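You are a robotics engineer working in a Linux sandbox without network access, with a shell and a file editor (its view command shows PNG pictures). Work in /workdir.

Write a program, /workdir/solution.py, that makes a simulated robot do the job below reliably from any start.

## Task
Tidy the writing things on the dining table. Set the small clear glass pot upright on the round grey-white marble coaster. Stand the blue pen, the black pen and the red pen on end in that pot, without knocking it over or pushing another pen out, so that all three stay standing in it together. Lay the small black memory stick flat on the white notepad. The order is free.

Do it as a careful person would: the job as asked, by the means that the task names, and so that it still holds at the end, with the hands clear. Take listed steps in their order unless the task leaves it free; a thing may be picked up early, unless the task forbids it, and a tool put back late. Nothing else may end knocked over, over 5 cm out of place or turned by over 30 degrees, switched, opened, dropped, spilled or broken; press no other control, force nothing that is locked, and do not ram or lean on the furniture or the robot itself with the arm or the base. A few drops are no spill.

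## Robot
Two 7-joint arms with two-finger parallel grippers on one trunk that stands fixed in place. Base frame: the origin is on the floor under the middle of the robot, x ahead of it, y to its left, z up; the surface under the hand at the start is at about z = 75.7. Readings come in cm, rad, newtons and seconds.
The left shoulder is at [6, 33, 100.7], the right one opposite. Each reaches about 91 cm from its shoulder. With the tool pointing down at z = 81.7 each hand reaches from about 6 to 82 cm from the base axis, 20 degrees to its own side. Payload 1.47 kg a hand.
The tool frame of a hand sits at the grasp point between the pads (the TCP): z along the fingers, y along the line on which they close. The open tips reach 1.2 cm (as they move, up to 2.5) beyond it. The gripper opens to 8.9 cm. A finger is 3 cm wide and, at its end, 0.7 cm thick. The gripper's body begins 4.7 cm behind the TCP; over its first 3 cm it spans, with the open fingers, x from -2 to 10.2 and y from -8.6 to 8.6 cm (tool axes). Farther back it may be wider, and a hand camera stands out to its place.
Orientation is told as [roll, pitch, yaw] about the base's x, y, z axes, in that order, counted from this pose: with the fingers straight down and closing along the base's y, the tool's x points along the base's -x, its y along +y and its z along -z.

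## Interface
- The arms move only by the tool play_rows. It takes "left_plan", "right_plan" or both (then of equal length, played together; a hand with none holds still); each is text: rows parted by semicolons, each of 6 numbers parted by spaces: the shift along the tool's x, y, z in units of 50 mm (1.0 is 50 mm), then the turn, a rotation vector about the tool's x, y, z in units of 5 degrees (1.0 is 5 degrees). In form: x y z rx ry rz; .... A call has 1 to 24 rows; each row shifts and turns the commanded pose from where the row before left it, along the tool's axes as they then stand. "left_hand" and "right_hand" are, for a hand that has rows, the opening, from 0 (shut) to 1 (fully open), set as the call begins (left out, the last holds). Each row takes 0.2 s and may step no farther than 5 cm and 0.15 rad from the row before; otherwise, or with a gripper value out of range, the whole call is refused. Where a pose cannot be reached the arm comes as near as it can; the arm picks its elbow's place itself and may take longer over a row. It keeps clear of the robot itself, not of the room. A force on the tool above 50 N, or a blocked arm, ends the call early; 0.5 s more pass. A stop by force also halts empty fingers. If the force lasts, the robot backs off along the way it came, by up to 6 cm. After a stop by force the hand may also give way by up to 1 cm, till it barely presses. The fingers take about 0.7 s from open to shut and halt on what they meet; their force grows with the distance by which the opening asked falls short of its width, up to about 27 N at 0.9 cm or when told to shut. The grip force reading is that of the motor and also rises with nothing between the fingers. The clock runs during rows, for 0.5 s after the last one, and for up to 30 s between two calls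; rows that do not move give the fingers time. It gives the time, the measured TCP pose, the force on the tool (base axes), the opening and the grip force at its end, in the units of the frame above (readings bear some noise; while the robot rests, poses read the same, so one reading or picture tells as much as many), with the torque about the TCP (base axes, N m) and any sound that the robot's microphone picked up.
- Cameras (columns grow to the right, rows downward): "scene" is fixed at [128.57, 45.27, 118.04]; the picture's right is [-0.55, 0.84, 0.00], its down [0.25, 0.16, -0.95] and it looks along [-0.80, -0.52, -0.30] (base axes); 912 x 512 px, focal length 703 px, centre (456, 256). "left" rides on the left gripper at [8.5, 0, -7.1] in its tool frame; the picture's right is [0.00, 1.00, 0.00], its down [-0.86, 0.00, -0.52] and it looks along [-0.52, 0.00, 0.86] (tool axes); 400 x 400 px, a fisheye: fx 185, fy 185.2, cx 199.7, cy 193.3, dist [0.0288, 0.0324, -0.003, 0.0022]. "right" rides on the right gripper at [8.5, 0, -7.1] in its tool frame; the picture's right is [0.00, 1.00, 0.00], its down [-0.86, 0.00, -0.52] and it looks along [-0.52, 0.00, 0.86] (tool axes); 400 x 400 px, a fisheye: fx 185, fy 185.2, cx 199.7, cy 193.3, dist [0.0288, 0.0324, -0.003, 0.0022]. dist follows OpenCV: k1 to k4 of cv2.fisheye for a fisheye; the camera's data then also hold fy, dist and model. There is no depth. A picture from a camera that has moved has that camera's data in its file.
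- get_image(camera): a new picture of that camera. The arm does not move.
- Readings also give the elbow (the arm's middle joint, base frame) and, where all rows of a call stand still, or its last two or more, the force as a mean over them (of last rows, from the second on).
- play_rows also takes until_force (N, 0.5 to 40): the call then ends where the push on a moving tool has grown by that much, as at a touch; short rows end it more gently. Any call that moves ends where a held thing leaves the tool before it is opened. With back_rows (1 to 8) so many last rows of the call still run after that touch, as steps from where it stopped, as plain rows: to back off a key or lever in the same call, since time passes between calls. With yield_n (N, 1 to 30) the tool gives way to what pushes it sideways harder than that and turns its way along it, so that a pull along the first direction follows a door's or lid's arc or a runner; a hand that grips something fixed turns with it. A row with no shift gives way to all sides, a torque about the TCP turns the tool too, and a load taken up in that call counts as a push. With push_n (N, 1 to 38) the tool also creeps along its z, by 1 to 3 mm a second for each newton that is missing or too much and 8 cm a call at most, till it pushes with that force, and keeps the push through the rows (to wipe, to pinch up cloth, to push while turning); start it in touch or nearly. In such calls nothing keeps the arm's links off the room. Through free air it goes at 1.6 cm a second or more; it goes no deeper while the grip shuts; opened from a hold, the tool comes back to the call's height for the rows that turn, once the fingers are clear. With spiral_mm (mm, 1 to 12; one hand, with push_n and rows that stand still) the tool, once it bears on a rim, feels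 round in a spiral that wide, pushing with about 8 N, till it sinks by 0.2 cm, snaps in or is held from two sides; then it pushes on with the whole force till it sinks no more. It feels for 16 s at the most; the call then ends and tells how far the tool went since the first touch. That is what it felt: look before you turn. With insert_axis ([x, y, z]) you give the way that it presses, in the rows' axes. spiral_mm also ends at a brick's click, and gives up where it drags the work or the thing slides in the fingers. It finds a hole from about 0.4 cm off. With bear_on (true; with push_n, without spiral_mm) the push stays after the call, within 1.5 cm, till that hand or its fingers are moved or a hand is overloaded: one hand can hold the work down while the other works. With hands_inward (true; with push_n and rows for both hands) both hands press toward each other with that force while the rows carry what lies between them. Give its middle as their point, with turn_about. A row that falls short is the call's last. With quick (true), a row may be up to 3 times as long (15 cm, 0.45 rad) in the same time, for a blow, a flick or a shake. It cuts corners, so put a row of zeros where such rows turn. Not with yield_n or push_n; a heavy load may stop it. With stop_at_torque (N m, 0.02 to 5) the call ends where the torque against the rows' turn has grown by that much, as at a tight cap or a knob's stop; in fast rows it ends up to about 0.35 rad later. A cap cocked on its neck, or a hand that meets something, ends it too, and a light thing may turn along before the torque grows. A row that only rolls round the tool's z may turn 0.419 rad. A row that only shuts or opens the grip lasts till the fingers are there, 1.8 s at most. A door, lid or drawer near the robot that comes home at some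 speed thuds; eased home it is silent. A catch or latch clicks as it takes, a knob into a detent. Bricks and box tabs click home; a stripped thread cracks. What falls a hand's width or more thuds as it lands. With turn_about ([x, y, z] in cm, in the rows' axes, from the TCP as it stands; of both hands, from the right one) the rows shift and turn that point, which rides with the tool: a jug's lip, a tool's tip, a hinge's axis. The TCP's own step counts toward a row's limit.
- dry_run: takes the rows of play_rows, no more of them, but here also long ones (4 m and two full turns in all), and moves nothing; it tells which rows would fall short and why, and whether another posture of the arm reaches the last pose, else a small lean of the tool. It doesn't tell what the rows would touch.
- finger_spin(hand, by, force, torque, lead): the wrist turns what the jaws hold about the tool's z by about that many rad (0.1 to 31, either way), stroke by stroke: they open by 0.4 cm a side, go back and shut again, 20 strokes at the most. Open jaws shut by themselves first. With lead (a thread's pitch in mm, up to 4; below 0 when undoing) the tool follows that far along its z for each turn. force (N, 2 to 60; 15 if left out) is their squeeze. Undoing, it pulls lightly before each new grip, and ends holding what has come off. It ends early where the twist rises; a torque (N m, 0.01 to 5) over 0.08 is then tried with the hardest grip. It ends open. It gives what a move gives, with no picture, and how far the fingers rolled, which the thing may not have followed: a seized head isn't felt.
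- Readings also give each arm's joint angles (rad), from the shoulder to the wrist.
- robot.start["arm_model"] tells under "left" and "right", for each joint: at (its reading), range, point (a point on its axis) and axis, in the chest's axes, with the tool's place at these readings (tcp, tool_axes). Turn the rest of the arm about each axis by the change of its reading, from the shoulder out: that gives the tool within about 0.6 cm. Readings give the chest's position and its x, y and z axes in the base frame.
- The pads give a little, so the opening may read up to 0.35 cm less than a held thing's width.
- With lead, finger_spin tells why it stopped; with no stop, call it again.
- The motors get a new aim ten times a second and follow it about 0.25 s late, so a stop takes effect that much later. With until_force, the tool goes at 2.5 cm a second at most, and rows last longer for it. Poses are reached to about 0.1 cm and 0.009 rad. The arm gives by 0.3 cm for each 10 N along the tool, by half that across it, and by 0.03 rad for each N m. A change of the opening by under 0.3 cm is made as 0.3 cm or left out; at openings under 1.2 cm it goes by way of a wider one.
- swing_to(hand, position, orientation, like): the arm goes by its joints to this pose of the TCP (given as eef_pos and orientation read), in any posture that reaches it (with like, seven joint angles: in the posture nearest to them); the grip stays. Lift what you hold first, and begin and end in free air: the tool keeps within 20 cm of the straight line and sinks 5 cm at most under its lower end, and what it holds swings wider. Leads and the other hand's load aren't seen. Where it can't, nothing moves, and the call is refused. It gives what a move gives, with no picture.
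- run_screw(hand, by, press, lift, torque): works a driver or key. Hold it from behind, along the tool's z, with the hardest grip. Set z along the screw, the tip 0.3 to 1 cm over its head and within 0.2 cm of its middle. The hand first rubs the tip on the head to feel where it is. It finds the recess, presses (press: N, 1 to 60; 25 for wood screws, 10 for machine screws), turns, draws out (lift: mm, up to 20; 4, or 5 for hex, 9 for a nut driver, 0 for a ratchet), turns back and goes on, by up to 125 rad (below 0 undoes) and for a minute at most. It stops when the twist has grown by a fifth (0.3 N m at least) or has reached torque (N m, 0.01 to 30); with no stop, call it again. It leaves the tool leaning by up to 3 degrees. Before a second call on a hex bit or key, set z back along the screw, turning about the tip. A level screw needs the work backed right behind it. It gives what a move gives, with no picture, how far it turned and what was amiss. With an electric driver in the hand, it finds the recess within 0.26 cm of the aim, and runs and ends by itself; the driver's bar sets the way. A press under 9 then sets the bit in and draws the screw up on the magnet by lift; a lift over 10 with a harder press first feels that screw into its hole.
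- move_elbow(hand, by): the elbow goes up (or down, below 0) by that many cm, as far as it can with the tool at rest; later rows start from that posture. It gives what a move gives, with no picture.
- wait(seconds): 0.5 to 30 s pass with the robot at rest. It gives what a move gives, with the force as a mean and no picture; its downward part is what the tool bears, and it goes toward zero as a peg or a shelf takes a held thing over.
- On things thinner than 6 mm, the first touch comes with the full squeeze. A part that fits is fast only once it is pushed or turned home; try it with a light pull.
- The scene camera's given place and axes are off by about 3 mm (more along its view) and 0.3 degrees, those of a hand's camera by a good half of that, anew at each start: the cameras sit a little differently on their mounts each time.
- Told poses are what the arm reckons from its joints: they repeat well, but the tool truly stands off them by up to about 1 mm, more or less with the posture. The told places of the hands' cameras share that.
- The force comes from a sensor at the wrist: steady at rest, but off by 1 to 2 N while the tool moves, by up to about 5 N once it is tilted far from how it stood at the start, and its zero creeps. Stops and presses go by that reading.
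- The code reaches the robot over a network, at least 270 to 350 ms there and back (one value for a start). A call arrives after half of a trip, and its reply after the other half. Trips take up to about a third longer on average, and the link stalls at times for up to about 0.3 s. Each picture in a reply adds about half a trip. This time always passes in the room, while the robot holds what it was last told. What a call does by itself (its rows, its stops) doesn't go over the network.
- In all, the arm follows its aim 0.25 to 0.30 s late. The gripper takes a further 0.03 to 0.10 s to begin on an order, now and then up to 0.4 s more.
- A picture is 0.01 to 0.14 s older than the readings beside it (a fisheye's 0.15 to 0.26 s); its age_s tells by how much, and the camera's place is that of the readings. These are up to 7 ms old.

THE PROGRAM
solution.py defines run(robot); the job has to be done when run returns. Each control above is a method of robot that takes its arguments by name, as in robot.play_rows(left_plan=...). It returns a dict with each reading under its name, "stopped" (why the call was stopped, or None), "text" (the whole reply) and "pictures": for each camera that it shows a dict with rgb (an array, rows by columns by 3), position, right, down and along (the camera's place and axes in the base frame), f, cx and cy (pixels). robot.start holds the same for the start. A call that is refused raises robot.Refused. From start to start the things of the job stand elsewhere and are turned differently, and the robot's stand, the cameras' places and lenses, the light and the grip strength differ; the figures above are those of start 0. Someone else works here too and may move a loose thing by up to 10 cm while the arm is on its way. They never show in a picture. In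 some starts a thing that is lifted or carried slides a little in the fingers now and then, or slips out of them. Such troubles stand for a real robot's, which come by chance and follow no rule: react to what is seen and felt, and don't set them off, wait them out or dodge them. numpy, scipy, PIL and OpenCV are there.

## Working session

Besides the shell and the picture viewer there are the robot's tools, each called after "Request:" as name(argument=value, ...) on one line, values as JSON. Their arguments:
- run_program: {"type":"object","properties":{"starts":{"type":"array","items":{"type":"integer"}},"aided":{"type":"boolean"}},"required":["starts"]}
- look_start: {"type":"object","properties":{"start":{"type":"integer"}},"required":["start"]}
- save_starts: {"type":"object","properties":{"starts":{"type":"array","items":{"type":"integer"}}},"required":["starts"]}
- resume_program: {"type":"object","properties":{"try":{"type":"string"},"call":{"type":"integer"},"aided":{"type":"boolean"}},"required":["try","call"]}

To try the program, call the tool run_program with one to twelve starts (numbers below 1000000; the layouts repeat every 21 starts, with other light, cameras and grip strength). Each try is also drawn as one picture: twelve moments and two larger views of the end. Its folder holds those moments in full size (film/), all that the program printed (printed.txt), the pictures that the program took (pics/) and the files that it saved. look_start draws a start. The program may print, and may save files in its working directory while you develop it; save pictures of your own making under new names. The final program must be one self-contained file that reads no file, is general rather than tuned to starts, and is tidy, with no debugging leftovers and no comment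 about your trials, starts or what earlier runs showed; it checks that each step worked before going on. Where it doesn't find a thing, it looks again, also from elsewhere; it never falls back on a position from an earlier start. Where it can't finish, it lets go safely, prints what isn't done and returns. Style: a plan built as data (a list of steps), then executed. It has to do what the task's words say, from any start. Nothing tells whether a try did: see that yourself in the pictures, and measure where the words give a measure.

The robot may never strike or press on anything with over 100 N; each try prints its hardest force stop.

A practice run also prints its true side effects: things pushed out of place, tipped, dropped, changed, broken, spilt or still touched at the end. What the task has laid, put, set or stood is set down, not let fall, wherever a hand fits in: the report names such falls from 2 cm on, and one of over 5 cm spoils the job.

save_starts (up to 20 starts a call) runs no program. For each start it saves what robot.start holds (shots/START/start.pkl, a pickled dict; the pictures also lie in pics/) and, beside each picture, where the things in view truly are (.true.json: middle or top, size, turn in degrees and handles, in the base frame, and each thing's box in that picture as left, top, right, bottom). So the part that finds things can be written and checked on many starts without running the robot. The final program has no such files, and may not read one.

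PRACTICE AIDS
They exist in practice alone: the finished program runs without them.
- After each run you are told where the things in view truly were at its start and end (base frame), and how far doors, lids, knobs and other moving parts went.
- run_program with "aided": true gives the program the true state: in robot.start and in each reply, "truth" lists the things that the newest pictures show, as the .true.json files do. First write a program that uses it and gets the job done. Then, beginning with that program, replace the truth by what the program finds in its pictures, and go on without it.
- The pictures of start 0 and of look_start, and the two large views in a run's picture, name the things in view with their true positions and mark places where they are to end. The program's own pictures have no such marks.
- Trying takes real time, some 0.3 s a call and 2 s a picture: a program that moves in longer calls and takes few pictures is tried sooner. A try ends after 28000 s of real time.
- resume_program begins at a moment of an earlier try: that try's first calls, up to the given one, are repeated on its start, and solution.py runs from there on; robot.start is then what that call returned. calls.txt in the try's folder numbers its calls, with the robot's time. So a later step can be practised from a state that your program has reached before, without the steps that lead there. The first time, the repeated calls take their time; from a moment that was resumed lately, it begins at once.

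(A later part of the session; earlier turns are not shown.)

View /workdir/v/sc0.jpg

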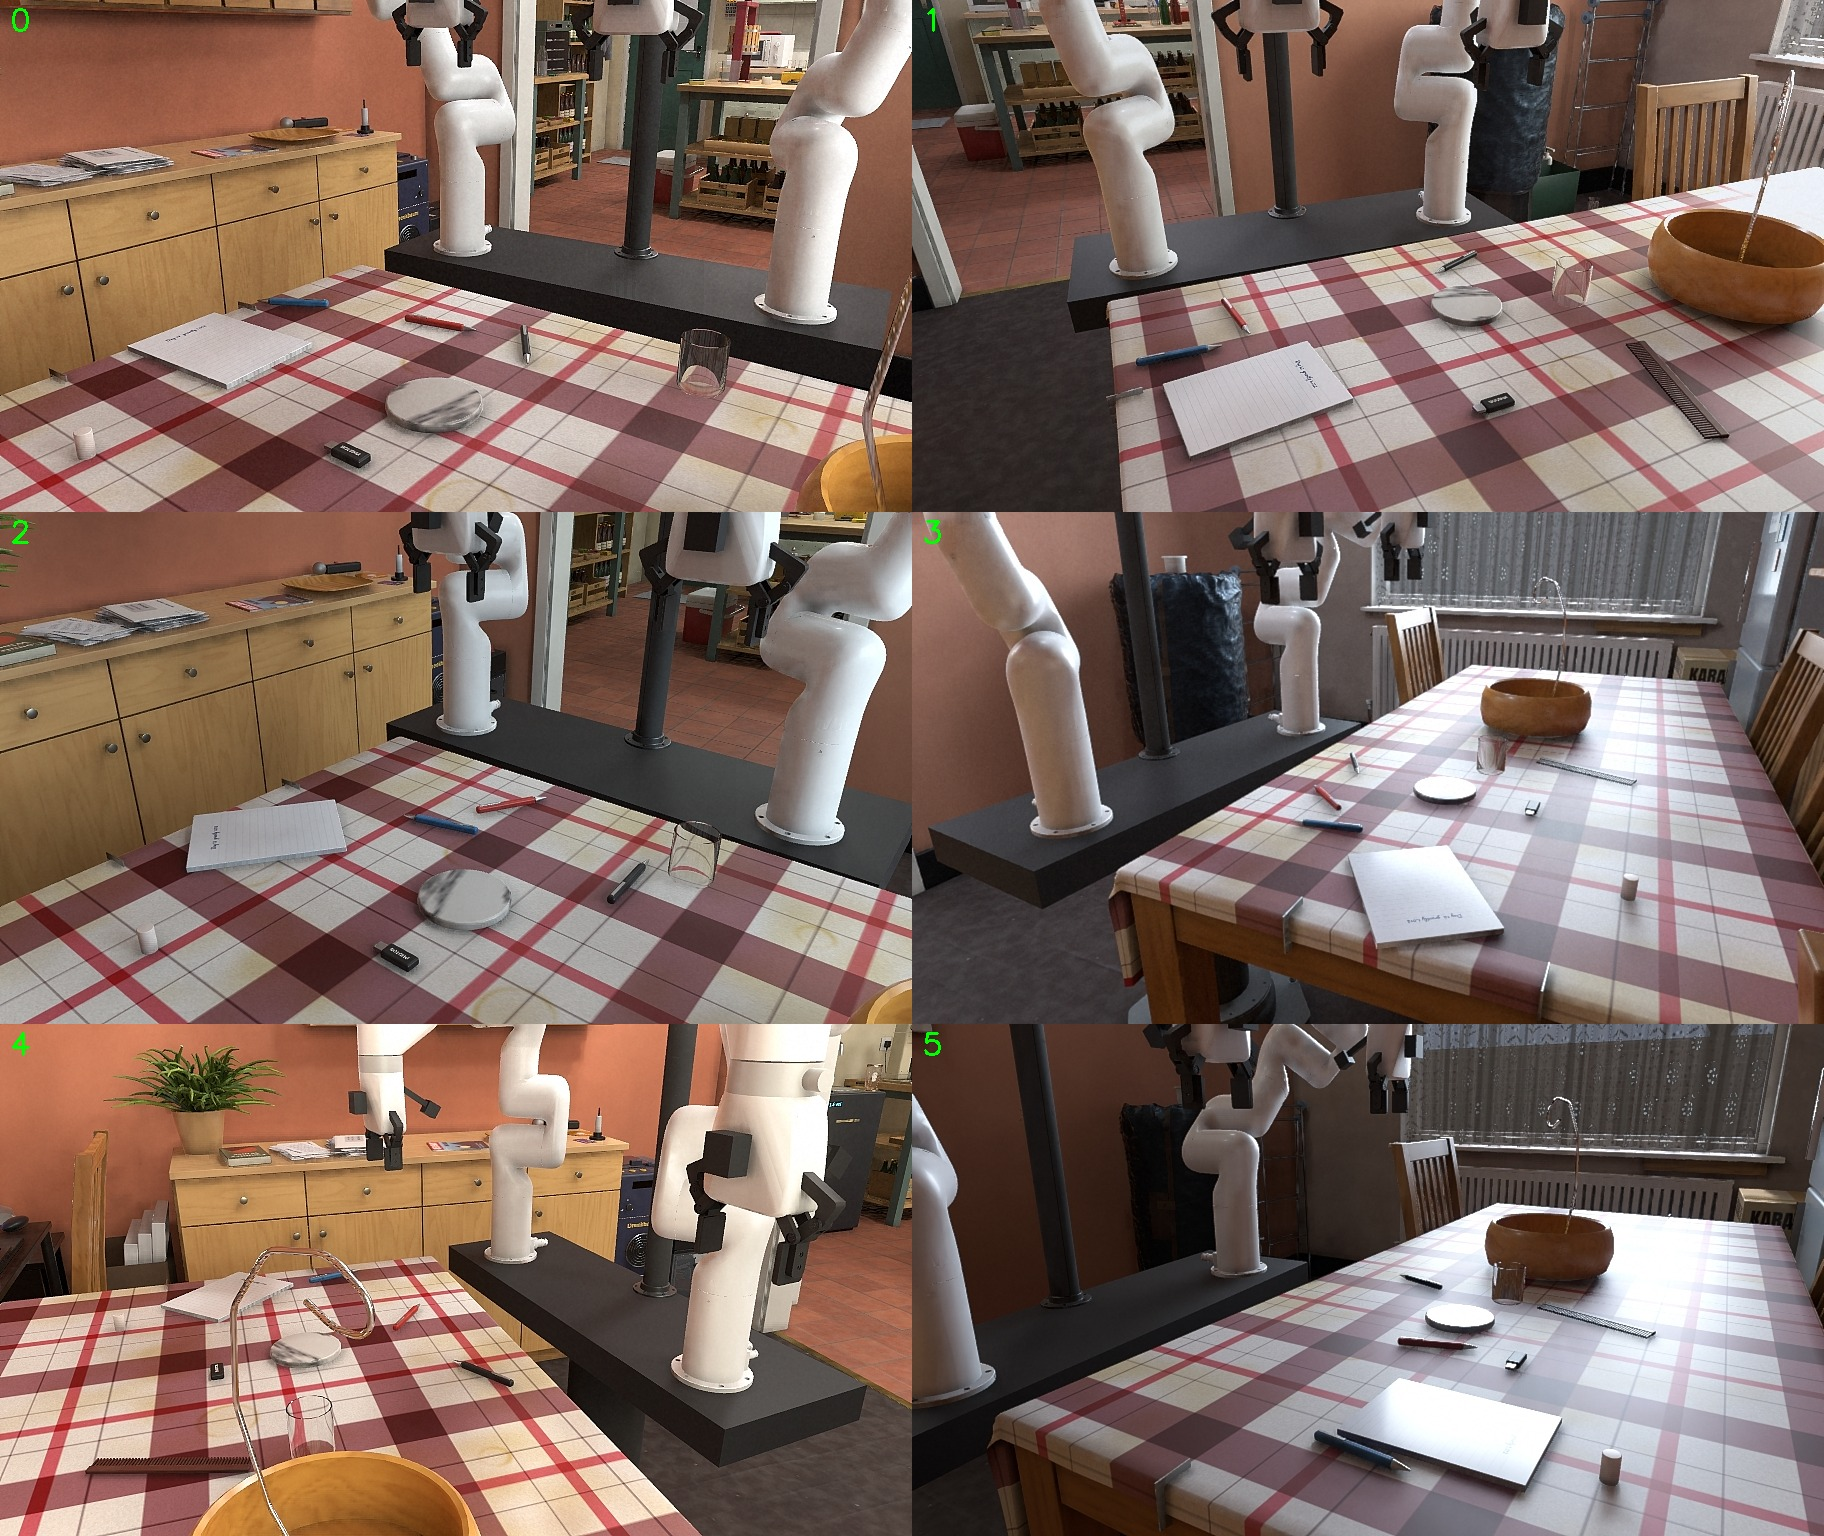

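View /workdir/v/sc1.jpg

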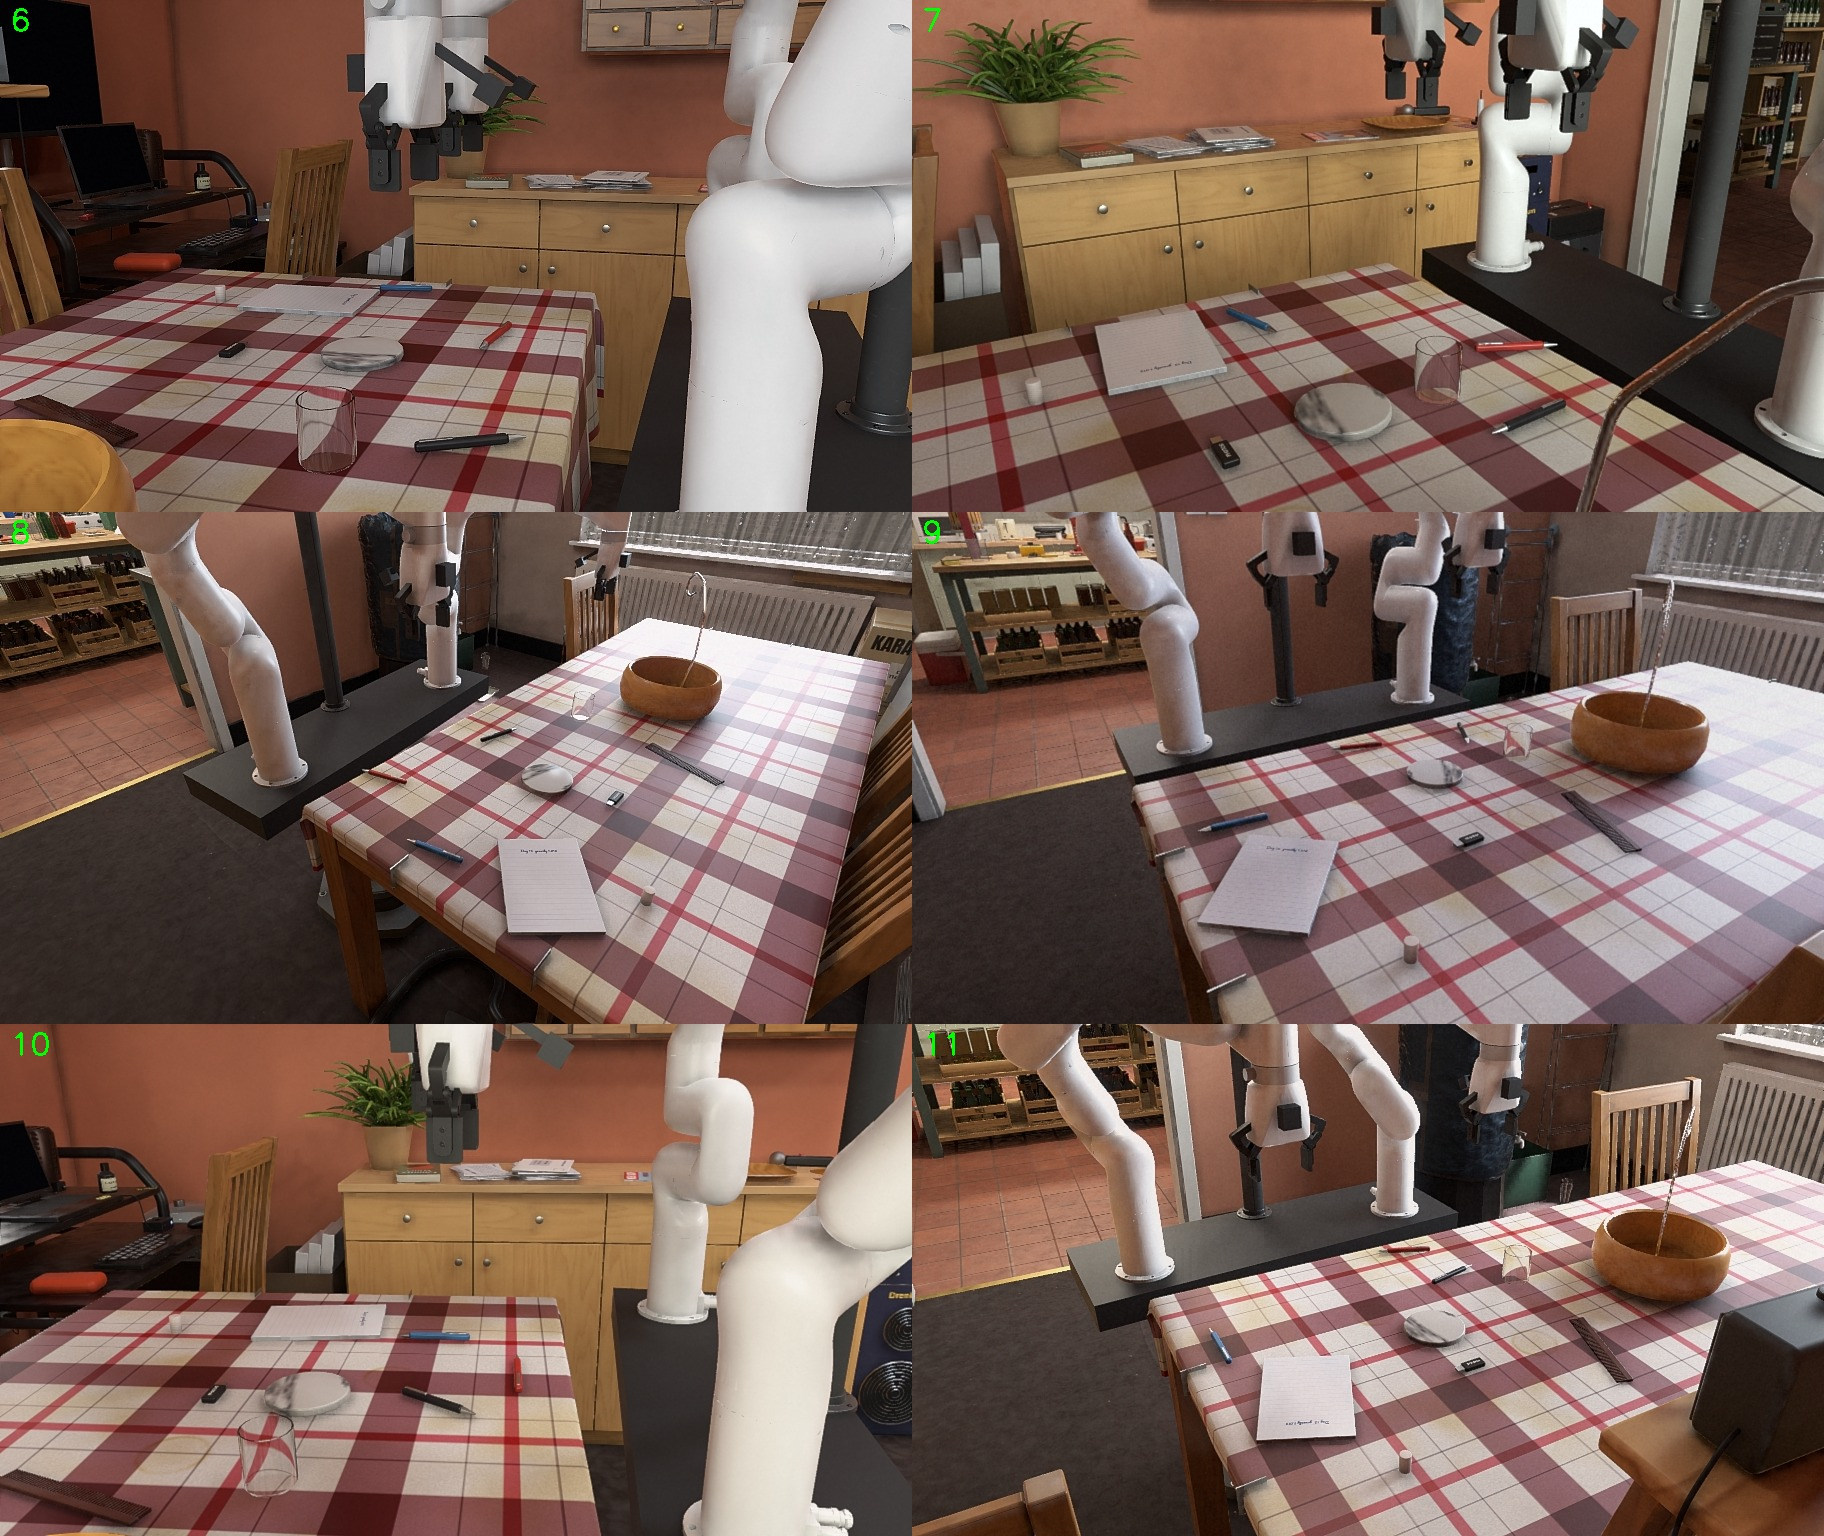

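```bash
cd /workdir; cat > mont2.py <<'E'
import pickle, numpy as np, cv2, sys
def load(i): return pickle.load(open(f'shots/{i}/start.pkl','rb'))
ims=[]
for i in range(6):
    s=load(i)
    for c in ['right','left']:
        im=s['pictures'][c]['rgb'].copy(); cv2.putText(im,str(i)+c[0],(10,30),0,1,(0,255,0),2); ims.append(im)
m=np.vstack([np.hstack(ims[r*4:r*4+4]) for r in range(3)])
cv2.imwrite(f'v/h0.jpg',m[:,:,::-1],[1,92])
E
python3 mont2.py
```

```text
(no output)
```

View /workdir/v/h0.jpg

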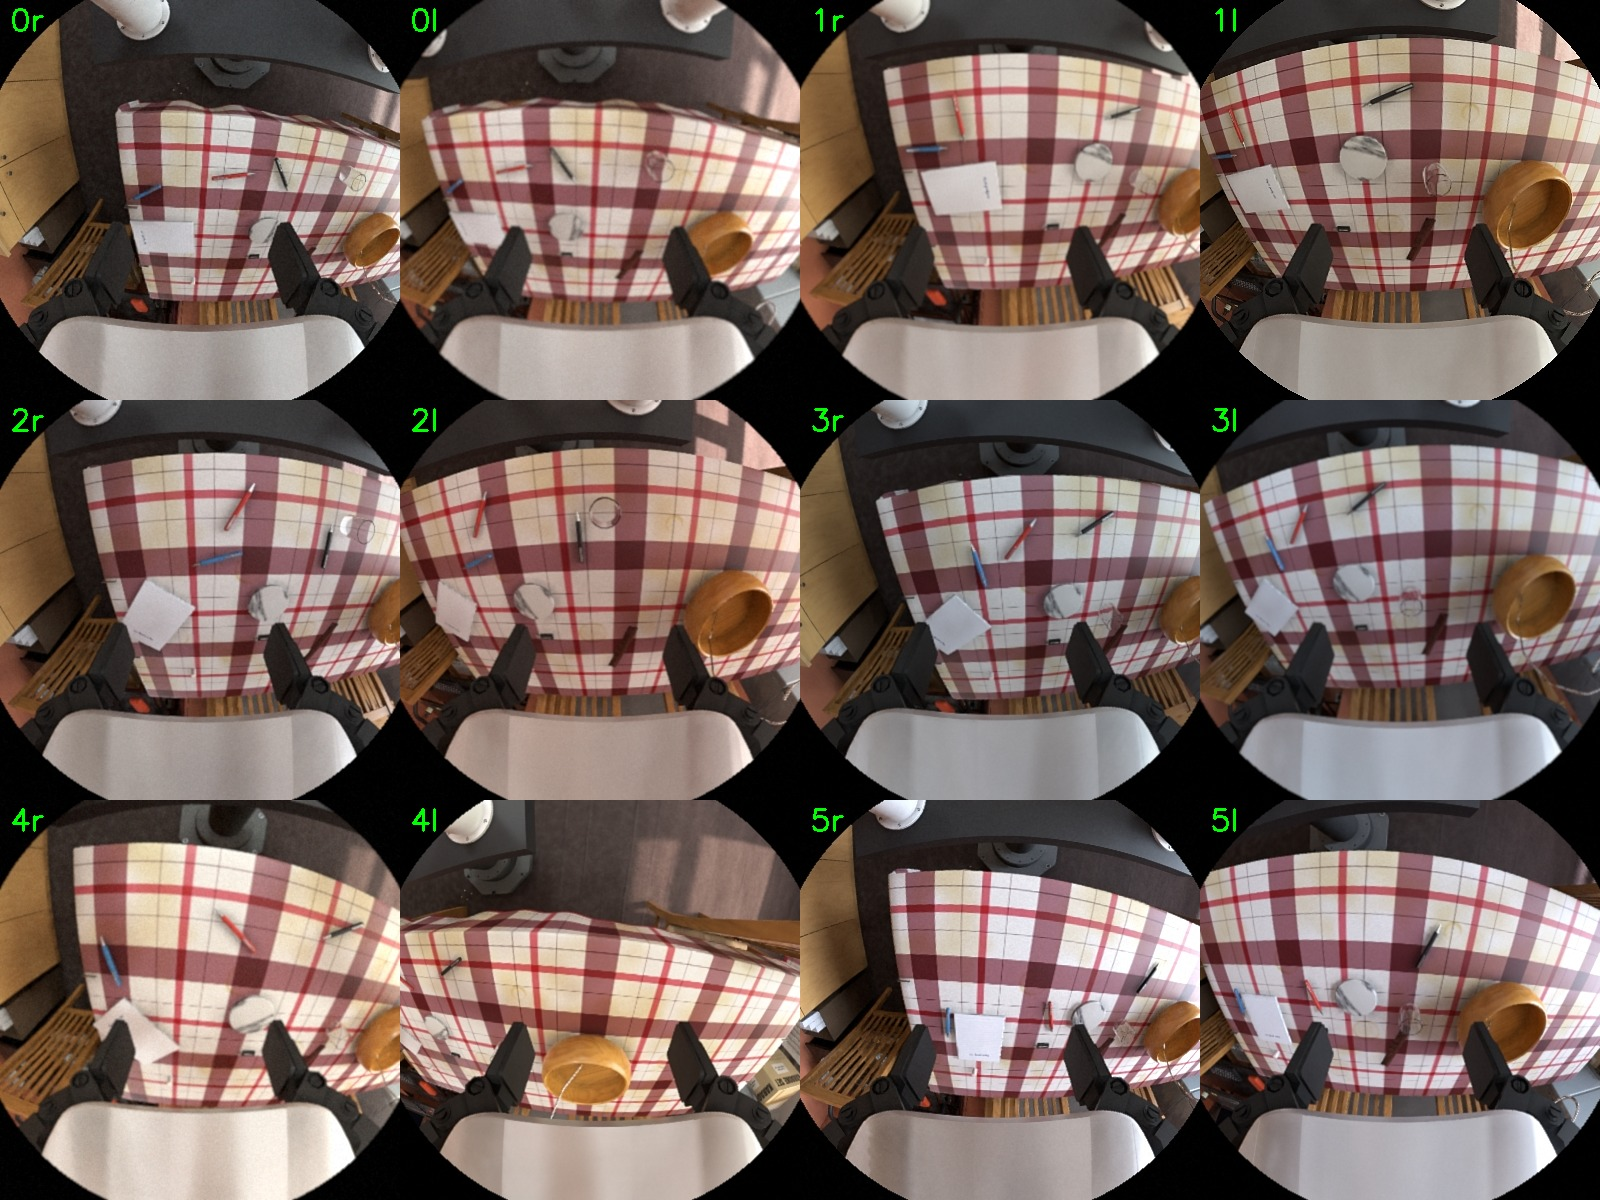

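```bash
cd /workdir; which gcc g++ cc clang; cat > cv.py <<'E'
import pickle, json, numpy as np, cv2
def load(i): return pickle.load(open(f'/workdir/shots/{i}/start.pkl','rb'))
def truth(i):
    d={}
    for c in ['scene','left','right']:
        for t in json.load(open(f'/workdir/shots/{i}/pics/000_{c}.true.json'))['things']: d[(t['name'],tuple(t['centre']))]=t
    return list(d.values())
def project(p,P):
    d=np.asarray(P,float)-p['position']
    x,y,z=d@p['right'],d@p['down'],d@p['along']
    if p.get('model')=='fisheye':
        r=np.hypot(x,y)+1e-9; th=np.arctan2(r,z); k=p['dist']; t2=th*th
        s=th*(1+t2*(k[0]+t2*(k[1]+t2*(k[2]+t2*k[3]))))/r
        return np.stack([p['cx']+p['f']*x*s,p['cy']+p['fy']*y*s],-1)
    z=np.maximum(z,1e-3)
    return np.stack([p['cx']+p['f']*x/z,p['cy']+p['f']*y/z],-1)
def ortho(p,x0,x1,y0,y1,res,z=75.7):
    X,Y=np.meshgrid(np.arange(x0,x1,res),np.arange(y0,y1,res),indexing='ij')
    uv=project(p,np.stack([X,Y,np.full_like(X,z)],-1)).astype(np.float32)
    return cv2.remap(p['rgb'],uv[...,0],uv[...,1],cv2.INTER_CUBIC)
E
python3 -c "
from cv import *
rows=[]
for i in [0,3,5]:
    s=load(i)
    rows.append(np.hstack([ortho(s['pictures'][c],15,95,-50,60,0.2) for c in ['scene','right','left']]))
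cv2.imwrite('v/o.jpg',np.vstack(rows)[:,:,::-1],[1,92])
"
```

```text
which: no gcc in (/usr/local/sbin:/usr/local/bin:/usr/sbin:/usr/bin:/sbin:/bin)
which: no g++ in (/usr/local/sbin:/usr/local/bin:/usr/sbin:/usr/bin:/sbin:/bin)
which: no cc in (/usr/local/sbin:/usr/local/bin:/usr/sbin:/usr/bin:/sbin:/bin)
which: no clang in (/usr/local/sbin:/usr/local/bin:/usr/sbin:/usr/bin:/sbin:/bin)
```

View /workdir/v/o.jpg

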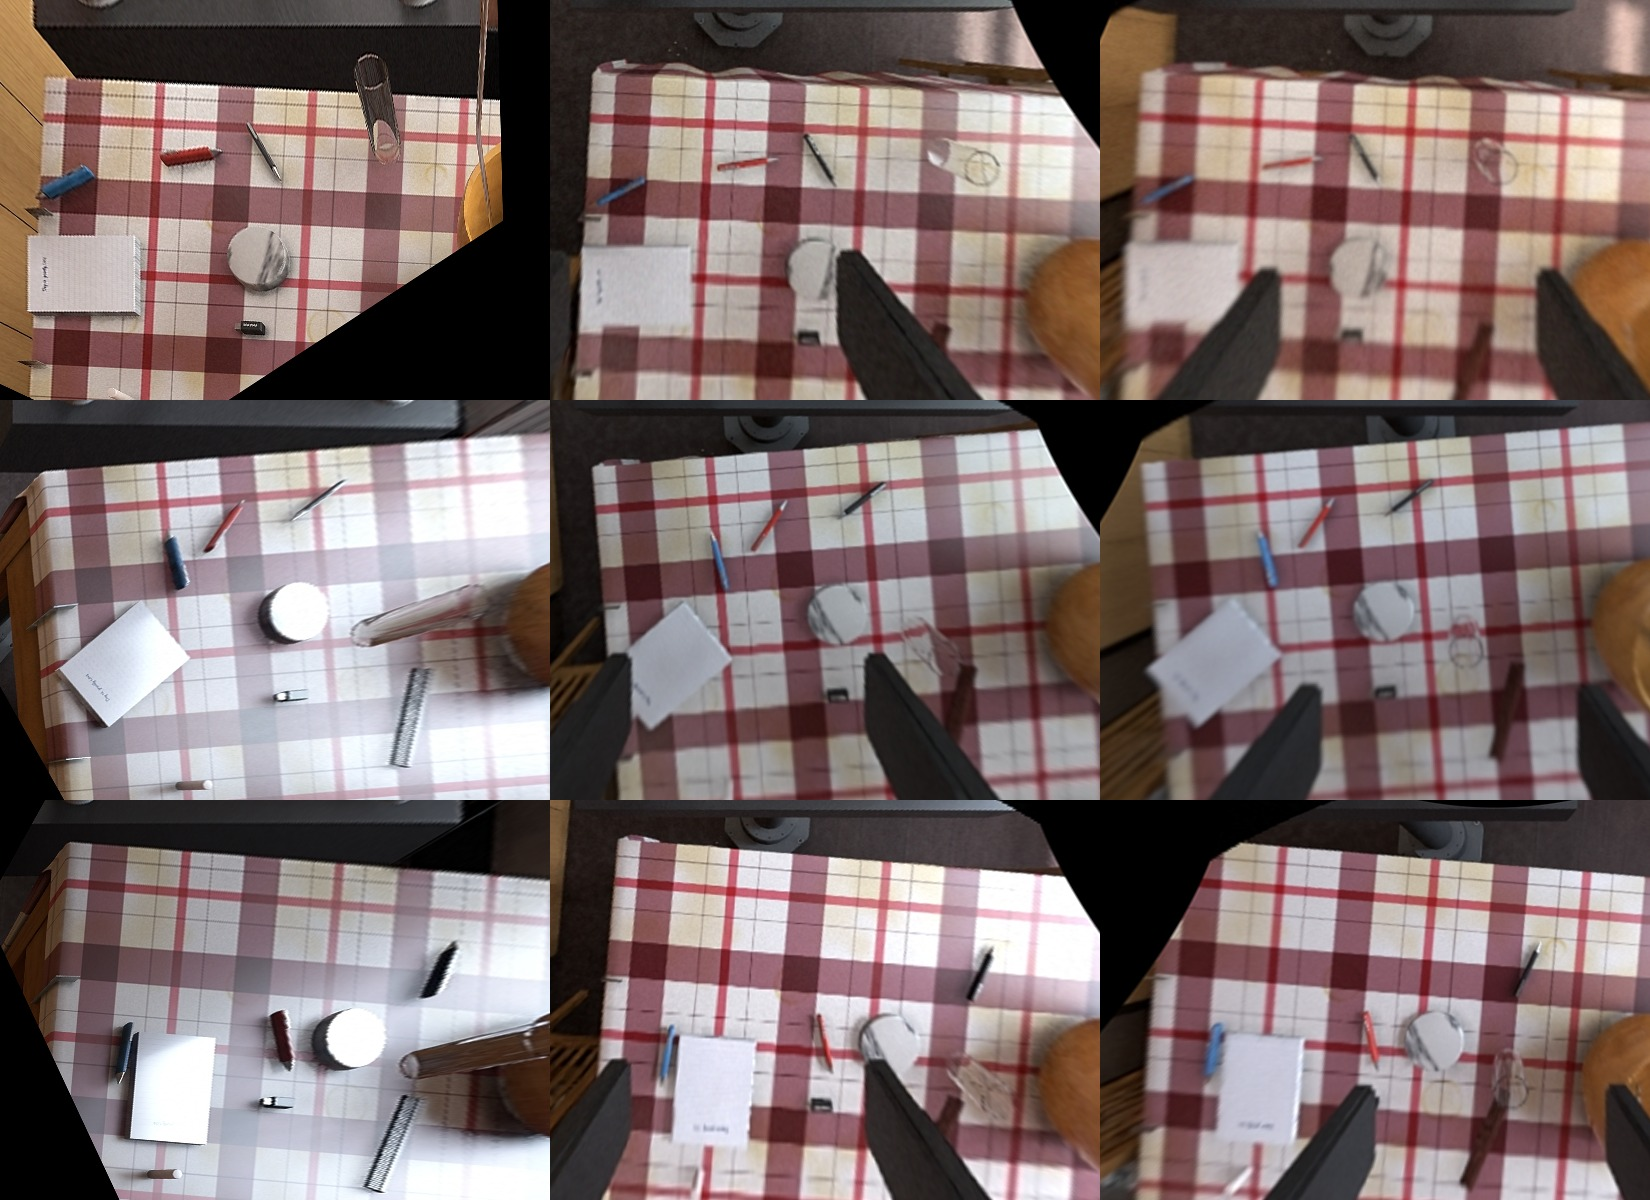

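```bash
cd /workdir; mkdir -p dev; cat > dev/base.py <<'E'
import pickle, time, math
import numpy as np, cv2
from scipy.spatial.transform import Rotation as Rot
R0=np.diag([-1.,1,-1])
def rot(rpy): return Rot.from_euler('xyz',rpy).as_matrix()@R0
def rpy(R): return Rot.from_matrix(R@R0.T).as_euler('xyz')
def tool(az,tilt):
    """camera side (tool x) faces azimuth az; tool z leans toward az by tilt"""
    a,t=np.radians([az,tilt]); h=np.array([np.cos(a),np.sin(a),0]); Z=np.array([0,0,1.])
    z=np.sin(t)*h-np.cos(t)*Z; x=np.cos(t)*h+np.sin(t)*Z
    return np.stack([x,np.cross(z,x),z],1)
class B:
    def __init__(s,robot): s.r=robot; s.last=robot.start; s.log=[]; s.truth=robot.start.get('truth')
    def pose(s,h): return np.array(s.last[h+'_eef_pos']),rot(s.last[h+'_orientation'])
    def rows(s,p,R,p1,R1,step=4.5,astep=0.14,n=None):
        w=Rot.from_matrix(R.T@R1).as_rotvec(); d=np.array(p1)-p
        n=n or max(1,math.ceil(np.linalg.norm(d)/step),math.ceil(np.linalg.norm(w)/astep))
        out=[]
        for i in range(n):
            Ri=R@Rot.from_rotvec(w*i/n).as_matrix()
            out.append(np.r_[Ri.T@d/n/5,np.degrees(w/n)/5])
        return out
    def play(s,h,rows,**k):
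        for i in range(0,len(rows),24):
            txt='; '.join(' '.join('%.5f'%v for v in r) for r in rows[i:i+24])
            s.last=s.r.play_rows(**{h+'_plan':txt},**k)
            if s.last['stopped']: print('STOP',s.last['stopped']); break
        return s.last
    def move(s,h,p1,R1=None,step=4.5,astep=0.14,**k):
        p,R=s.pose(h); R1=R if R1 is None else R1
        r=s.play(h,s.rows(p,R,p1,R1,step,astep),**k)
        p,R=s.pose(h)
        print(h,'t',r['time'],'to',np.round(p1,2),'err',np.round(p-p1,2),np.round(Rot.from_matrix(R1.T@R).as_rotvec(),3),'q',r[h+'_joint angles'],'F',r[h+'_contact_force'],'w',r[h+'_gripper_width'],list(r.get('pictures',{})))
        return r
    def grip(s,h,o,n=1):
        r=s.play(h,[np.zeros(6)]*n,**{h+'_hand':o}); print('grip',o,'t',r['time'],r[h+'_gripper_width'],r[h+'_finger_force'],r[h+'_contact_force']); return r
    def pic(s,c,tag=''):
        r=s.r.get_image(camera=c); s.log.append((tag,c,r,s.last)); s.truth=r.get('truth',s.truth); return r['pictures'][c]
    def save(s,name='log.pkl'): pickle.dump(s.log,open(name,'wb'))
E
cat > dev/e1.py <<'E'
def run(robot):
    b=B(robot)
    print(robot.start['truth'])
    T={t['name']:t for t in robot.start['truth']}
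    pot=np.array(T['yoghurt pot']['centre'])
    r=b.move('left',[45,20,102],tool(180,0)); print(r['text']); print(r.keys())
    b.pic('left','a'); print(b.log[-1][2].keys(), b.log[-1][2]['text'])
    b.move('left',[pot[0]+3,pot[1],95]); b.pic('left','b')
    b.move('left',[pot[0]+1,pot[1],88]); b.pic('left','c')
    b.move('left',[pot[0]+9,pot[1],88]); b.pic('left','d')
    b.move('left',[68,5,95]); b.pic('left','e')
    b.move('left',[52,4,88]); b.pic('left','f')
    b.move('left',[56,16,82]); 
    for o in [1,0.8,0.6,0.4,0.25,0.12,0]:
        b.grip('left',o); b.pic('left','open%.2f'%o)
        r=b.move('left',[56,16,75.5],step=0.5,until_force=3); print(r['text'] if o==1 else '')
        r=robot.wait(seconds=0.5); print(r['left_eef_pos'],r['left_contact_force'])
        b.last=r
        if o in (1,0): b.pic('scene','touch')
        b.move('left',[56,16,80.5])
    b.move('left',[40,25,105],left_hand=1)
    b.move('right',[58,-10,100],tool(180,0)); b.pic('right','g')
    b.move('right',[68,-25,100],tool(180,0)); b.pic('right','h')
    r=robot.dry_run(right_plan='-8 0 0 0 0 0'); print(r)
    b.save()
E
cat dev/base.py dev/e1.py > solution.py
```

```text
(no output)
```

Request:
run_program(starts=[0], aided=true)

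```text
start 0: the program ran to its end; ended at 79 s after 56 calls; force stops 0; side effects: none; picture: runs/003_start0/film.png
truly, at the start (base frame, cm): yoghurt pot middle [45.4, 27.7, 79.1], turned 9.0 degrees; marble coaster middle [67.8, 2.5, 76.3], turned 70.0 degrees; pen middle [52.9, -36.1, 76.2], turned -63.0 degrees; pen middle [46.9, 3.8, 76.2], turned 30.0 degrees; pen middle [47.3, -10.7, 76.2], turned 98.0 degrees; memory stick middle [81.2, 0.5, 76.2], turned -93.0 degrees; notepad middle [70.8, -32.3, 76.1], turned 180.0 degrees
truly, at the end (base frame, cm): yoghurt pot middle [45.4, 27.7, 79.1], turned 9.0 degrees; marble coaster middle [67.8, 2.5, 76.3], turned 70.0 degrees; pen middle [52.9, -36.1, 76.2], turned -63.0 degrees; pen middle [46.9, 3.8, 76.2], turned 30.0 degrees; pen middle [47.3, -10.7, 76.2], turned 98.0 degrees; memory stick middle [81.2, 0.5, 76.2], turned -93.0 degrees; notepad middle [70.8, -32.3, 76.1], turned 180.0 degrees; lip balm middle [96.0, -22.6, 77.2], turned -93.0 degrees
, -2.822] F [-0.3, -0.1, 0.0] w 1.08 []
grip 0 t 63.4 0.0 22.4 [-0.2, -0.1, 0.0]
STOP stopped in row 7 (left hand): the force on the tool changed by as much as was asked; the commanded pose now lies on the row's line, as far along as the tool got
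left t 66.3 to [56.  16.  75.5] err [-0.05  0.01  2.59] [0. 0. 0.] q [0.34, 0.459, -0.014, 2.005, 0.009, 0.677, -2.82] F [-0.3, 0.2, 1.0] w 0.0 []

[55.96, 16.01, 78.09] [-0.1, 0.1, 0.4]
left t 69.5 to [56.  16.  80.5] err [-0.03  0.04 -0.07] [0.    0.002 0.   ] q [0.337, 0.414, -0.009, 1.997, 0.005, 0.733, -2.817] F [0.1, 0.1, 0.0] w 0.0 []
left t 71.9 to [ 40  25 105] err [-0.08 -0.04  0.05] [ 0.    -0.009  0.003] q [0.283, -0.45, -0.04, 2.234, -0.019, 1.351, -2.892] F [-0.3, -0.1, 0.0] w 8.88 []
right t 74.3 to [ 58 -10 100] err [0.09 0.01 0.07] [ 0.003 -0.    -0.002] q [1.023, 0.419, -0.766, 1.518, 0.291, 1.325, -2.913] F [-0.2, 0.2, 1.1] w 8.88 []
right t 77.3 to [ 68 -25 100] err [-0.08  0.06 -0.04] [-0.004  0.    -0.002] q [0.243, 0.555, -0.173, 1.196, 0.096, 1.4, -3.063] F [-0.2, -0.3, 0.0] w 8.88 []
{'stopped': None, 'text': 'right hand would fall short: row 1 (row 1: joint 7 at its end (1 is at the shoulder); short by 34.4 cm and 0.0 rad; no clear posture reaches the last pose from here)', 'right hand would fall short': 'row 1 (row 1: joint 7 at its end (1 is at the shoulder); short by 34.4 cm and 0.0 rad; no clear posture reaches the last pose from here)', 'truth': [{'name': 'yoghurt pot', 'centre': [45.4, 27.7, 79.1], 'size': [5.8, 5.8, 6.8], 'yaw': 9.0, 'tilt': 0, 'foot_top_z': [75.7, 82.5]}, {'name': 'marble coaster', 'centre': [67.8, 2.5, 76.3], 'size': [11.6, 11.6, 1.2], 'yaw': 70.0, 'tilt': 0, 'foot_top_z': [75.7, 76.9]}, {'name': 'pen', 'centre': [52.9, -36.1, 76.2], 'size': [12.0, 1.1, 1.1], 'yaw': -63.0, 'tilt': 0, 'foot_top_z': [75.7, 76.8]}, {'name': 'pen', 'centre': [46.9, 3.8, 76.2], 'size': [12.0, 1.1, 1.1], 'yaw': 30.0, 'tilt': 0, 'foot_top_z': [75.7, 76.8]}, {'name': 'pen', 'centre': [47.3, -10.7, 76.2], 'size': [12.0, 1.1, 1.1], 'yaw': 98.0, 'tilt':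 0, 'foot_top_z': [75.7, 76.8]}, {'name': 'memory stick', 'centre': [81.2, 0.5, 76.2], 'size': [5.5, 2.0, 1.0], 'yaw': -93.0, 'tilt': 0, 'foot_top_z': [75.7, 76.7]}, {'name': 'notepad', 'centre': [70.8, -32.3, 76.1], 'size': [15.0, 21.0, 0.8], 'yaw': 180.0, 'tilt': 0, 'foot_top_z': [75.7, 76.5]}, {'name': 'lip balm', 'centre': [96.0, -22.6, 77.2], 'size': [1.8, 1.8, 3.0], 'yaw': -93.0, 'tilt': 0, 'foot_top_z': [75.7, 78.7]}], 'pictures': {}}
```

```bash
cd /workdir; ls -R runs/003_start0 | head -60; cat runs/003_start0/printed.txt | cut -c1-330; head -20 runs/003_start0/calls.txt | cut -c1-200
```

```text
runs/003_start0:
calls.txt
film
film.png
log.pkl
pics
printed.txt
solution.py

runs/003_start0/film:
00_0s.png
01_6s.png
02_17s.png
03_23s.png
04_24s.png
05_38s.png
06_44s.png
07_55s.png
08_61s.png
09_66s.png
10_74s.png
11_79s.png

runs/003_start0/pics:
000_left.json
000_left.png
000_right.json
000_right.png
000_scene.json
000_scene.png
002_left.json
002_left.png
004_left.json
004_left.png
007_left.json
007_left.png
009_left.json
009_left.png
012_left.json
012_left.png
014_left.json
014_left.png
018_left.json
018_left.png
022_scene.json
022_scene.png
025_left.json
025_left.png
031_left.json
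031_left.png
037_left.json
037_left.png
044_left.json
044_left.png
050_left.json
050_left.png
056_left.json
056_left.png
060_scene.json
060_scene.png
[{'name': 'yoghurt pot', 'centre': [45.4, 27.7, 79.1], 'size': [5.8, 5.8, 6.8], 'yaw': 9.0, 'tilt': 0, 'foot_top_z': [75.7, 82.5]}, {'name': 'marble coaster', 'centre': [67.8, 2.5, 76.3], 'size': [11.6, 11.6, 1.2], 'yaw': 70.0, 'tilt': 0, 'foot_top_z': [75.7, 76.9]}, {'name': 'pen', 'centre': [52.9, -36.1, 76.2], 'size': [12.0, 
left t 1.6 to [ 45  20 102] err [-0.03  0.07 -0.03] [ 0.     0.004 -0.   ] q [1.033, -0.284, -0.635, 2.121, -0.175, 1.26, -2.67] F [-0.1, -0.2, 0.1] w 8.88 []
time: 1.6
left_eef_pos: [44.97, 20.07, 101.97]
left_orientation: [0.0, 0.004, 0.0]
left_contact_force: [-0.1, -0.2, 0.1]
left_moment: [0.03, -0.02, 0.01]
left_gripper_width: 8.88
left_finger_force: 0.1
left_joint angles: [1.033, -0.284, -0.635, 2.121, -0.175, 1.26, -2.67]
left_elbow: [6.51, 38.2, 129.98]
right_eef_pos: [33.8, -19.77, 114.64]
right_orientation: [-0.004, -0.005, 0.005]
right_contact_force: [-0.2, -0.2, 0.1]
right_moment: [0.03, -0.02, -0.01]
right_gripper_width: 8.88
right_finger_force: 0.0
right_joint angles: [1.182, -0.627, -0.457, 2.004, -0.271, 1.707, -2.382]
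right_elbow: [3.09, -46.2, 127.19]
left joints allow a turn about the tool's z of: [1.222, -5.934]
chest position: [0.0, 0.01, 100.7]
chest axes: [[1.0, 0.0, 0.0], [0.0, 1.0, 0.0], [0.0, 0.0, 1.0]]
dict_keys(['stopped', 'text', 'time', 'left_eef_pos', 'left_orientation', 'left_contact_force', 'left_moment', 'left_gripper_width', 'left_finger_force', 'left_joint angles', 'left_elbow', 'right_eef_pos', 'right_orientation', 'right_contact_force', 'right_moment', 'right_gripper_width', 'right_finger_force', 'right_joint angles
dict_keys(['stopped', 'text', 'taken', 'truth', 'pictures']) taken
left t 3.7 to [48.4 27.7 95. ] err [0.01 0.   0.03] [ 0.    -0.002  0.   ] q [0.965, -0.173, -0.806, 2.218, -0.143, 1.051, -2.902] F [-0.2, -0.5, 0.1] w 8.88 []
left t 5.9 to [46.4 27.7 88. ] err [-0.03 -0.05 -0.02] [-0.002 -0.002 -0.   ] q [0.955, -0.12, -0.815, 2.402, -0.12, 0.827, -2.916] F [-0.1, -0.1, 0.3] w 8.88 []
left t 8.2 to [54.4 27.7 88. ] err [ 0.04 -0.02 -0.01] [0.002 0.002 0.   ] q [0.276, 0.166, -0.171, 2.105, 0.037, 0.874, -3.058] F [0.2, -0.1, 0.0] w 8.88 []
left t 11.3 to [68  5 95] err [ 0.02 -0.02  0.06] [-0.002 -0.     0.   ] q [0.438, 0.86, -0.03, 0.822, 0.023, 1.463, -2.724] F [0.0, 0.0, 0.2] w 8.88 []
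left t 13.6 to [52  4 88] err [0.01 0.03 0.11] [ 0.002 -0.006 -0.   ] q [0.583, 0.33, -0.023, 1.873, 0.007, 0.935, -2.583] F [0.1, 0.1, 0.1] w 8.88 []
left t 16.8 to [56 16 82] err [ 0.06 -0.09 -0.13] [0.    0.004 0.   ] q [0.387, 0.389, -0.063, 1.986, 0.033, 0.768, -2.836] F [-0.1, -0.2, -0.3] w 8.88 []
grip 1 t 18.6 8.88 0.0 [0.0, -0.2, -0.2]
STOP stopped in row 12 (left hand): the force on the tool changed by as much as was asked; the commanded pose now lies on the row's line, as far along as the tool got
left t 22.6 to [56.  16.  75.5] err [0.01 0.1  1.39] [0. 0. 0.] q [0.408, 0.489, -0.086, 2.005, 0.065, 0.651, -2.859] F [-0.2, 0.3, 1.1] w 8.88 []
time: 22.6
left_eef_pos: [56.01, 16.1, 76.89]
left_orientation: [0.0, 0.0, 0.0]
left_contact_force: [-0.2, 0.3, 1.1]
left_moment: [0.01, -0.03, 0.0]
left_gripper_width: 8.88
left_finger_force: 0.0
left_joint angles: [0.408, 0.489, -0.086, 2.005, 0.065, 0.651, -2.859]
left_elbow: [23.01, 26.11, 124.11]
right_eef_pos: [33.8, -19.74, 114.64]
right_orientation: [-0.004, -0.004, 0.005]
right_contact_force: [-0.3, 0.0, 0.1]
right_moment: [0.0, -0.05, -0.01]
right_gripper_width: 8.88
right_finger_force: 0.1
right_joint angles: [1.182, -0.625, -0.457, 2.004, -0.271, 1.707, -2.382]
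right_elbow: [3.09, -46.2, 127.19]
left joints allow a turn about the tool's z of: [0.873, -6.283]
chest position: [0.0, 0.01, 100.7]
chest axes: [[1.0, 0.0, 0.0], [0.0, 1.0, 0.0], [0.0, 0.0, 1.0]]
stopped in row 12 (left hand): the force on the tool changed by as much as was asked; the commanded pose now lies on the row's line, as far along as the tool got
[56.0, 16.08, 76.89] [0.0, 0.0, 0.7]
left t 25.9 to [56.  16.  80.5] err [-0.03 -0.03  0.01] [0. 0. 0.] q [0.407, 0.412, -0.084, 1.998, 0.049, 0.733, -2.847] F [0.1, -0.2, 0.0] w 8.88 []
grip 0.8 t 27.1 7.08 0.1 [0.0, -0.1, -0.1]
STOP stopped in row 8 (left hand): the force on the tool changed by as much as was asked; the commanded pose now lies on the row's line, as far along as the tool got
left t 30.2 to [56.  16.  75.5] err [-0.03 -0.05  1.99] [0. 0. 0.] q [0.396, 0.475, -0.07, 2.004, 0.051, 0.665, -2.848] F [0.1, 0.1, 0.3] w 7.08 []

[55.97, 15.96, 77.49] [-0.1, 0.0, -0.1]
left t 32.8 to [56.  16.  80.5] err [-0.04 -0.02 -0.06] [-0.002  0.     0.   ] q [0.393, 0.414, -0.068, 1.998, 0.04, 0.733, -2.841] F [0.0, 0.1, -0.3] w 7.08 []
grip 0.6 t 34.7 5.28 0.1 [-0.2, 0.0, -0.2]
STOP stopped in row 7 (left hand): the force on the tool changed by as much as was asked; the commanded pose now lies on the row's line, as far along as the tool got
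left t 37.6 to [56.  16.  75.5] err [-0.01  0.03  2.39] [0. 0. 0.] q [0.382, 0.466, -0.058, 2.005, 0.042, 0.674, -2.843] F [-0.2, 0.2, 1.4] w 5.28 []

[55.99, 16.02, 77.89] [-0.1, 0.3, 0.9]
left t 40.2 to [56.  16.  80.5] err [-0.05  0.02 -0.09] [-0.002  0.002  0.   ] q [0.38, 0.414, -0.056, 1.998, 0.033, 0.733, -2.836] F [-0.2, -0.1, 0.0] w 5.28 []
grip 0.4 t 41.6 3.6 0.0 [0.0, -0.1, 0.1]
STOP stopped in row 7 (left hand): the force on the tool changed by as much as was asked; the commanded pose now lies on the row's line, as far along as the tool got
left t 44.4 to [56.  16.  75.5] err [0.04 0.01 2.59] [0. 0. 0.] q [0.372, 0.463, -0.047, 2.002, 0.033, 0.679, -2.836] F [-0.2, 0.1, 0.9] w 3.6 []

[56.05, 16.01, 78.09] [-0.1, -0.1, 0.2]
left t 47.7 to [56.  16.  80.5] err [ 0.03 -0.13 -0.01] [0. 0. 0.] q [0.37, 0.414, -0.044, 1.993, 0.026, 0.735, -2.829] F [-0.1, 0.1, -0.1] w 3.6 []
grip 0.25 t 49.8 2.2 0.0 [-0.1, 0.0, -0.2]
STOP stopped in row 7 (left hand): the force on the tool changed by as much as was asked; the commanded pose now lies on the row's line, as far along as the tool got
left t 52.6 to [56.  16.  75.5] err [ 0.   -0.08  2.68] [0. 0. 0.] q [0.361, 0.461, -0.035, 2.002, 0.024, 0.681, -2.829] F [0.0, 0.0, 0.3] w 2.2 []

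[56.0, 15.93, 78.18] [-0.2, -0.1, 0.0]
left t 55.2 to [56.  16.  80.5] err [-0.12  0.1  -0.05] [0.    0.002 0.   ] q [0.358, 0.41, -0.031, 2.002, 0.019, 0.731, -2.827] F [-0.1, -0.2, 0.2] w 2.2 []
grip 0.12 t 56.5 1.08 0.1 [0.1, -0.1, 0.3]
STOP stopped in row 7 (left hand): the force on the tool changed by as much as was asked; the commanded pose now lies on the row's line, as far along as the tool got
left t 59.5 to [56.  16.  75.5] err [ 0.04 -0.06  2.66] [0. 0. 0.] q [0.351, 0.461, -0.024, 2.002, 0.016, 0.681, -2.824] F [-0.1, 0.1, 0.5] w 1.08 []

[56.04, 15.94, 78.16] [0.0, -0.1, 0.2]
left t 62.1 to [56.  16.  80.5] err [-0.04  0.05 -0.03] [0. 0. 0.] q [0.347, 0.412, -0.021, 1.998, 0.012, 0.731, -2.822] F [-0.3, -0.1, 0.0] w 1.08 []
grip 0 t 63.4 0.0 22.4 [-0.2, -0.1, 0.0]
STOP stopped in row 7 (left hand): the force on the tool changed by as much as was asked; the commanded pose now lies on the row's line, as far along as the tool got
left t 66.3 to [56.  16.  75.5] err [-0.05  0.01  2.59] [0. 0. 0.] q [0.34, 0.459, -0.014, 2.005, 0.009, 0.677, -2.82] F [-0.3, 0.2, 1.0] w 0.0 []

[55.96, 16.01, 78.09] [-0.1, 0.1, 0.4]
left t 69.5 to [56.  16.  80.5] err [-0.03  0.04 -0.07] [0.    0.002 0.   ] q [0.337, 0.414, -0.009, 1.997, 0.005, 0.733, -2.817] F [0.1, 0.1, 0.0] w 0.0 []
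left t 71.9 to [ 40  25 105] err [-0.08 -0.04  0.05] [ 0.    -0.009  0.003] q [0.283, -0.45, -0.04, 2.234, -0.019, 1.351, -2.892] F [-0.3, -0.1, 0.0] w 8.88 []
right t 74.3 to [ 58 -10 100] err [0.09 0.01 0.07] [ 0.003 -0.    -0.002] q [1.023, 0.419, -0.766, 1.518, 0.291, 1.325, -2.913] F [-0.2, 0.2, 1.1] w 8.88 []
right t 77.3 to [ 68 -25 100] err [-0.08  0.06 -0.04] [-0.004  0.    -0.002] q [0.243, 0.555, -0.173, 1.196, 0.096, 1.4, -3.063] F [-0.2, -0.3, 0.0] w 8.88 []
{'stopped': None, 'text': 'right hand would fall short: row 1 (row 1: joint 7 at its end (1 is at the shoulder); short by 34.4 cm and 0.0 rad; no clear posture reaches the last pose from here)', 'right hand would fall short': 'row 1 (row 1: joint 7 at its end (1 is at the shoulder); short by 34.4 cm and 0.0 rad; no clear posture
1 1.6 s play_rows
2 2.0 s get_image
3 3.7 s play_rows
4 4.1 s get_image
5 5.9 s play_rows
6 6.3 s get_image
7 8.2 s play_rows
8 8.6 s get_image
9 11.3 s play_rows
10 11.7 s get_image
11 13.6 s play_rows
12 14.0 s get_image
13 16.8 s play_rows
14 18.6 s play_rows
15 19.0 s get_image
16 22.6 s play_rows
17 24.0 s wait
18 24.4 s get_image
19 25.9 s play_rows
20 27.1 s play_rows
```

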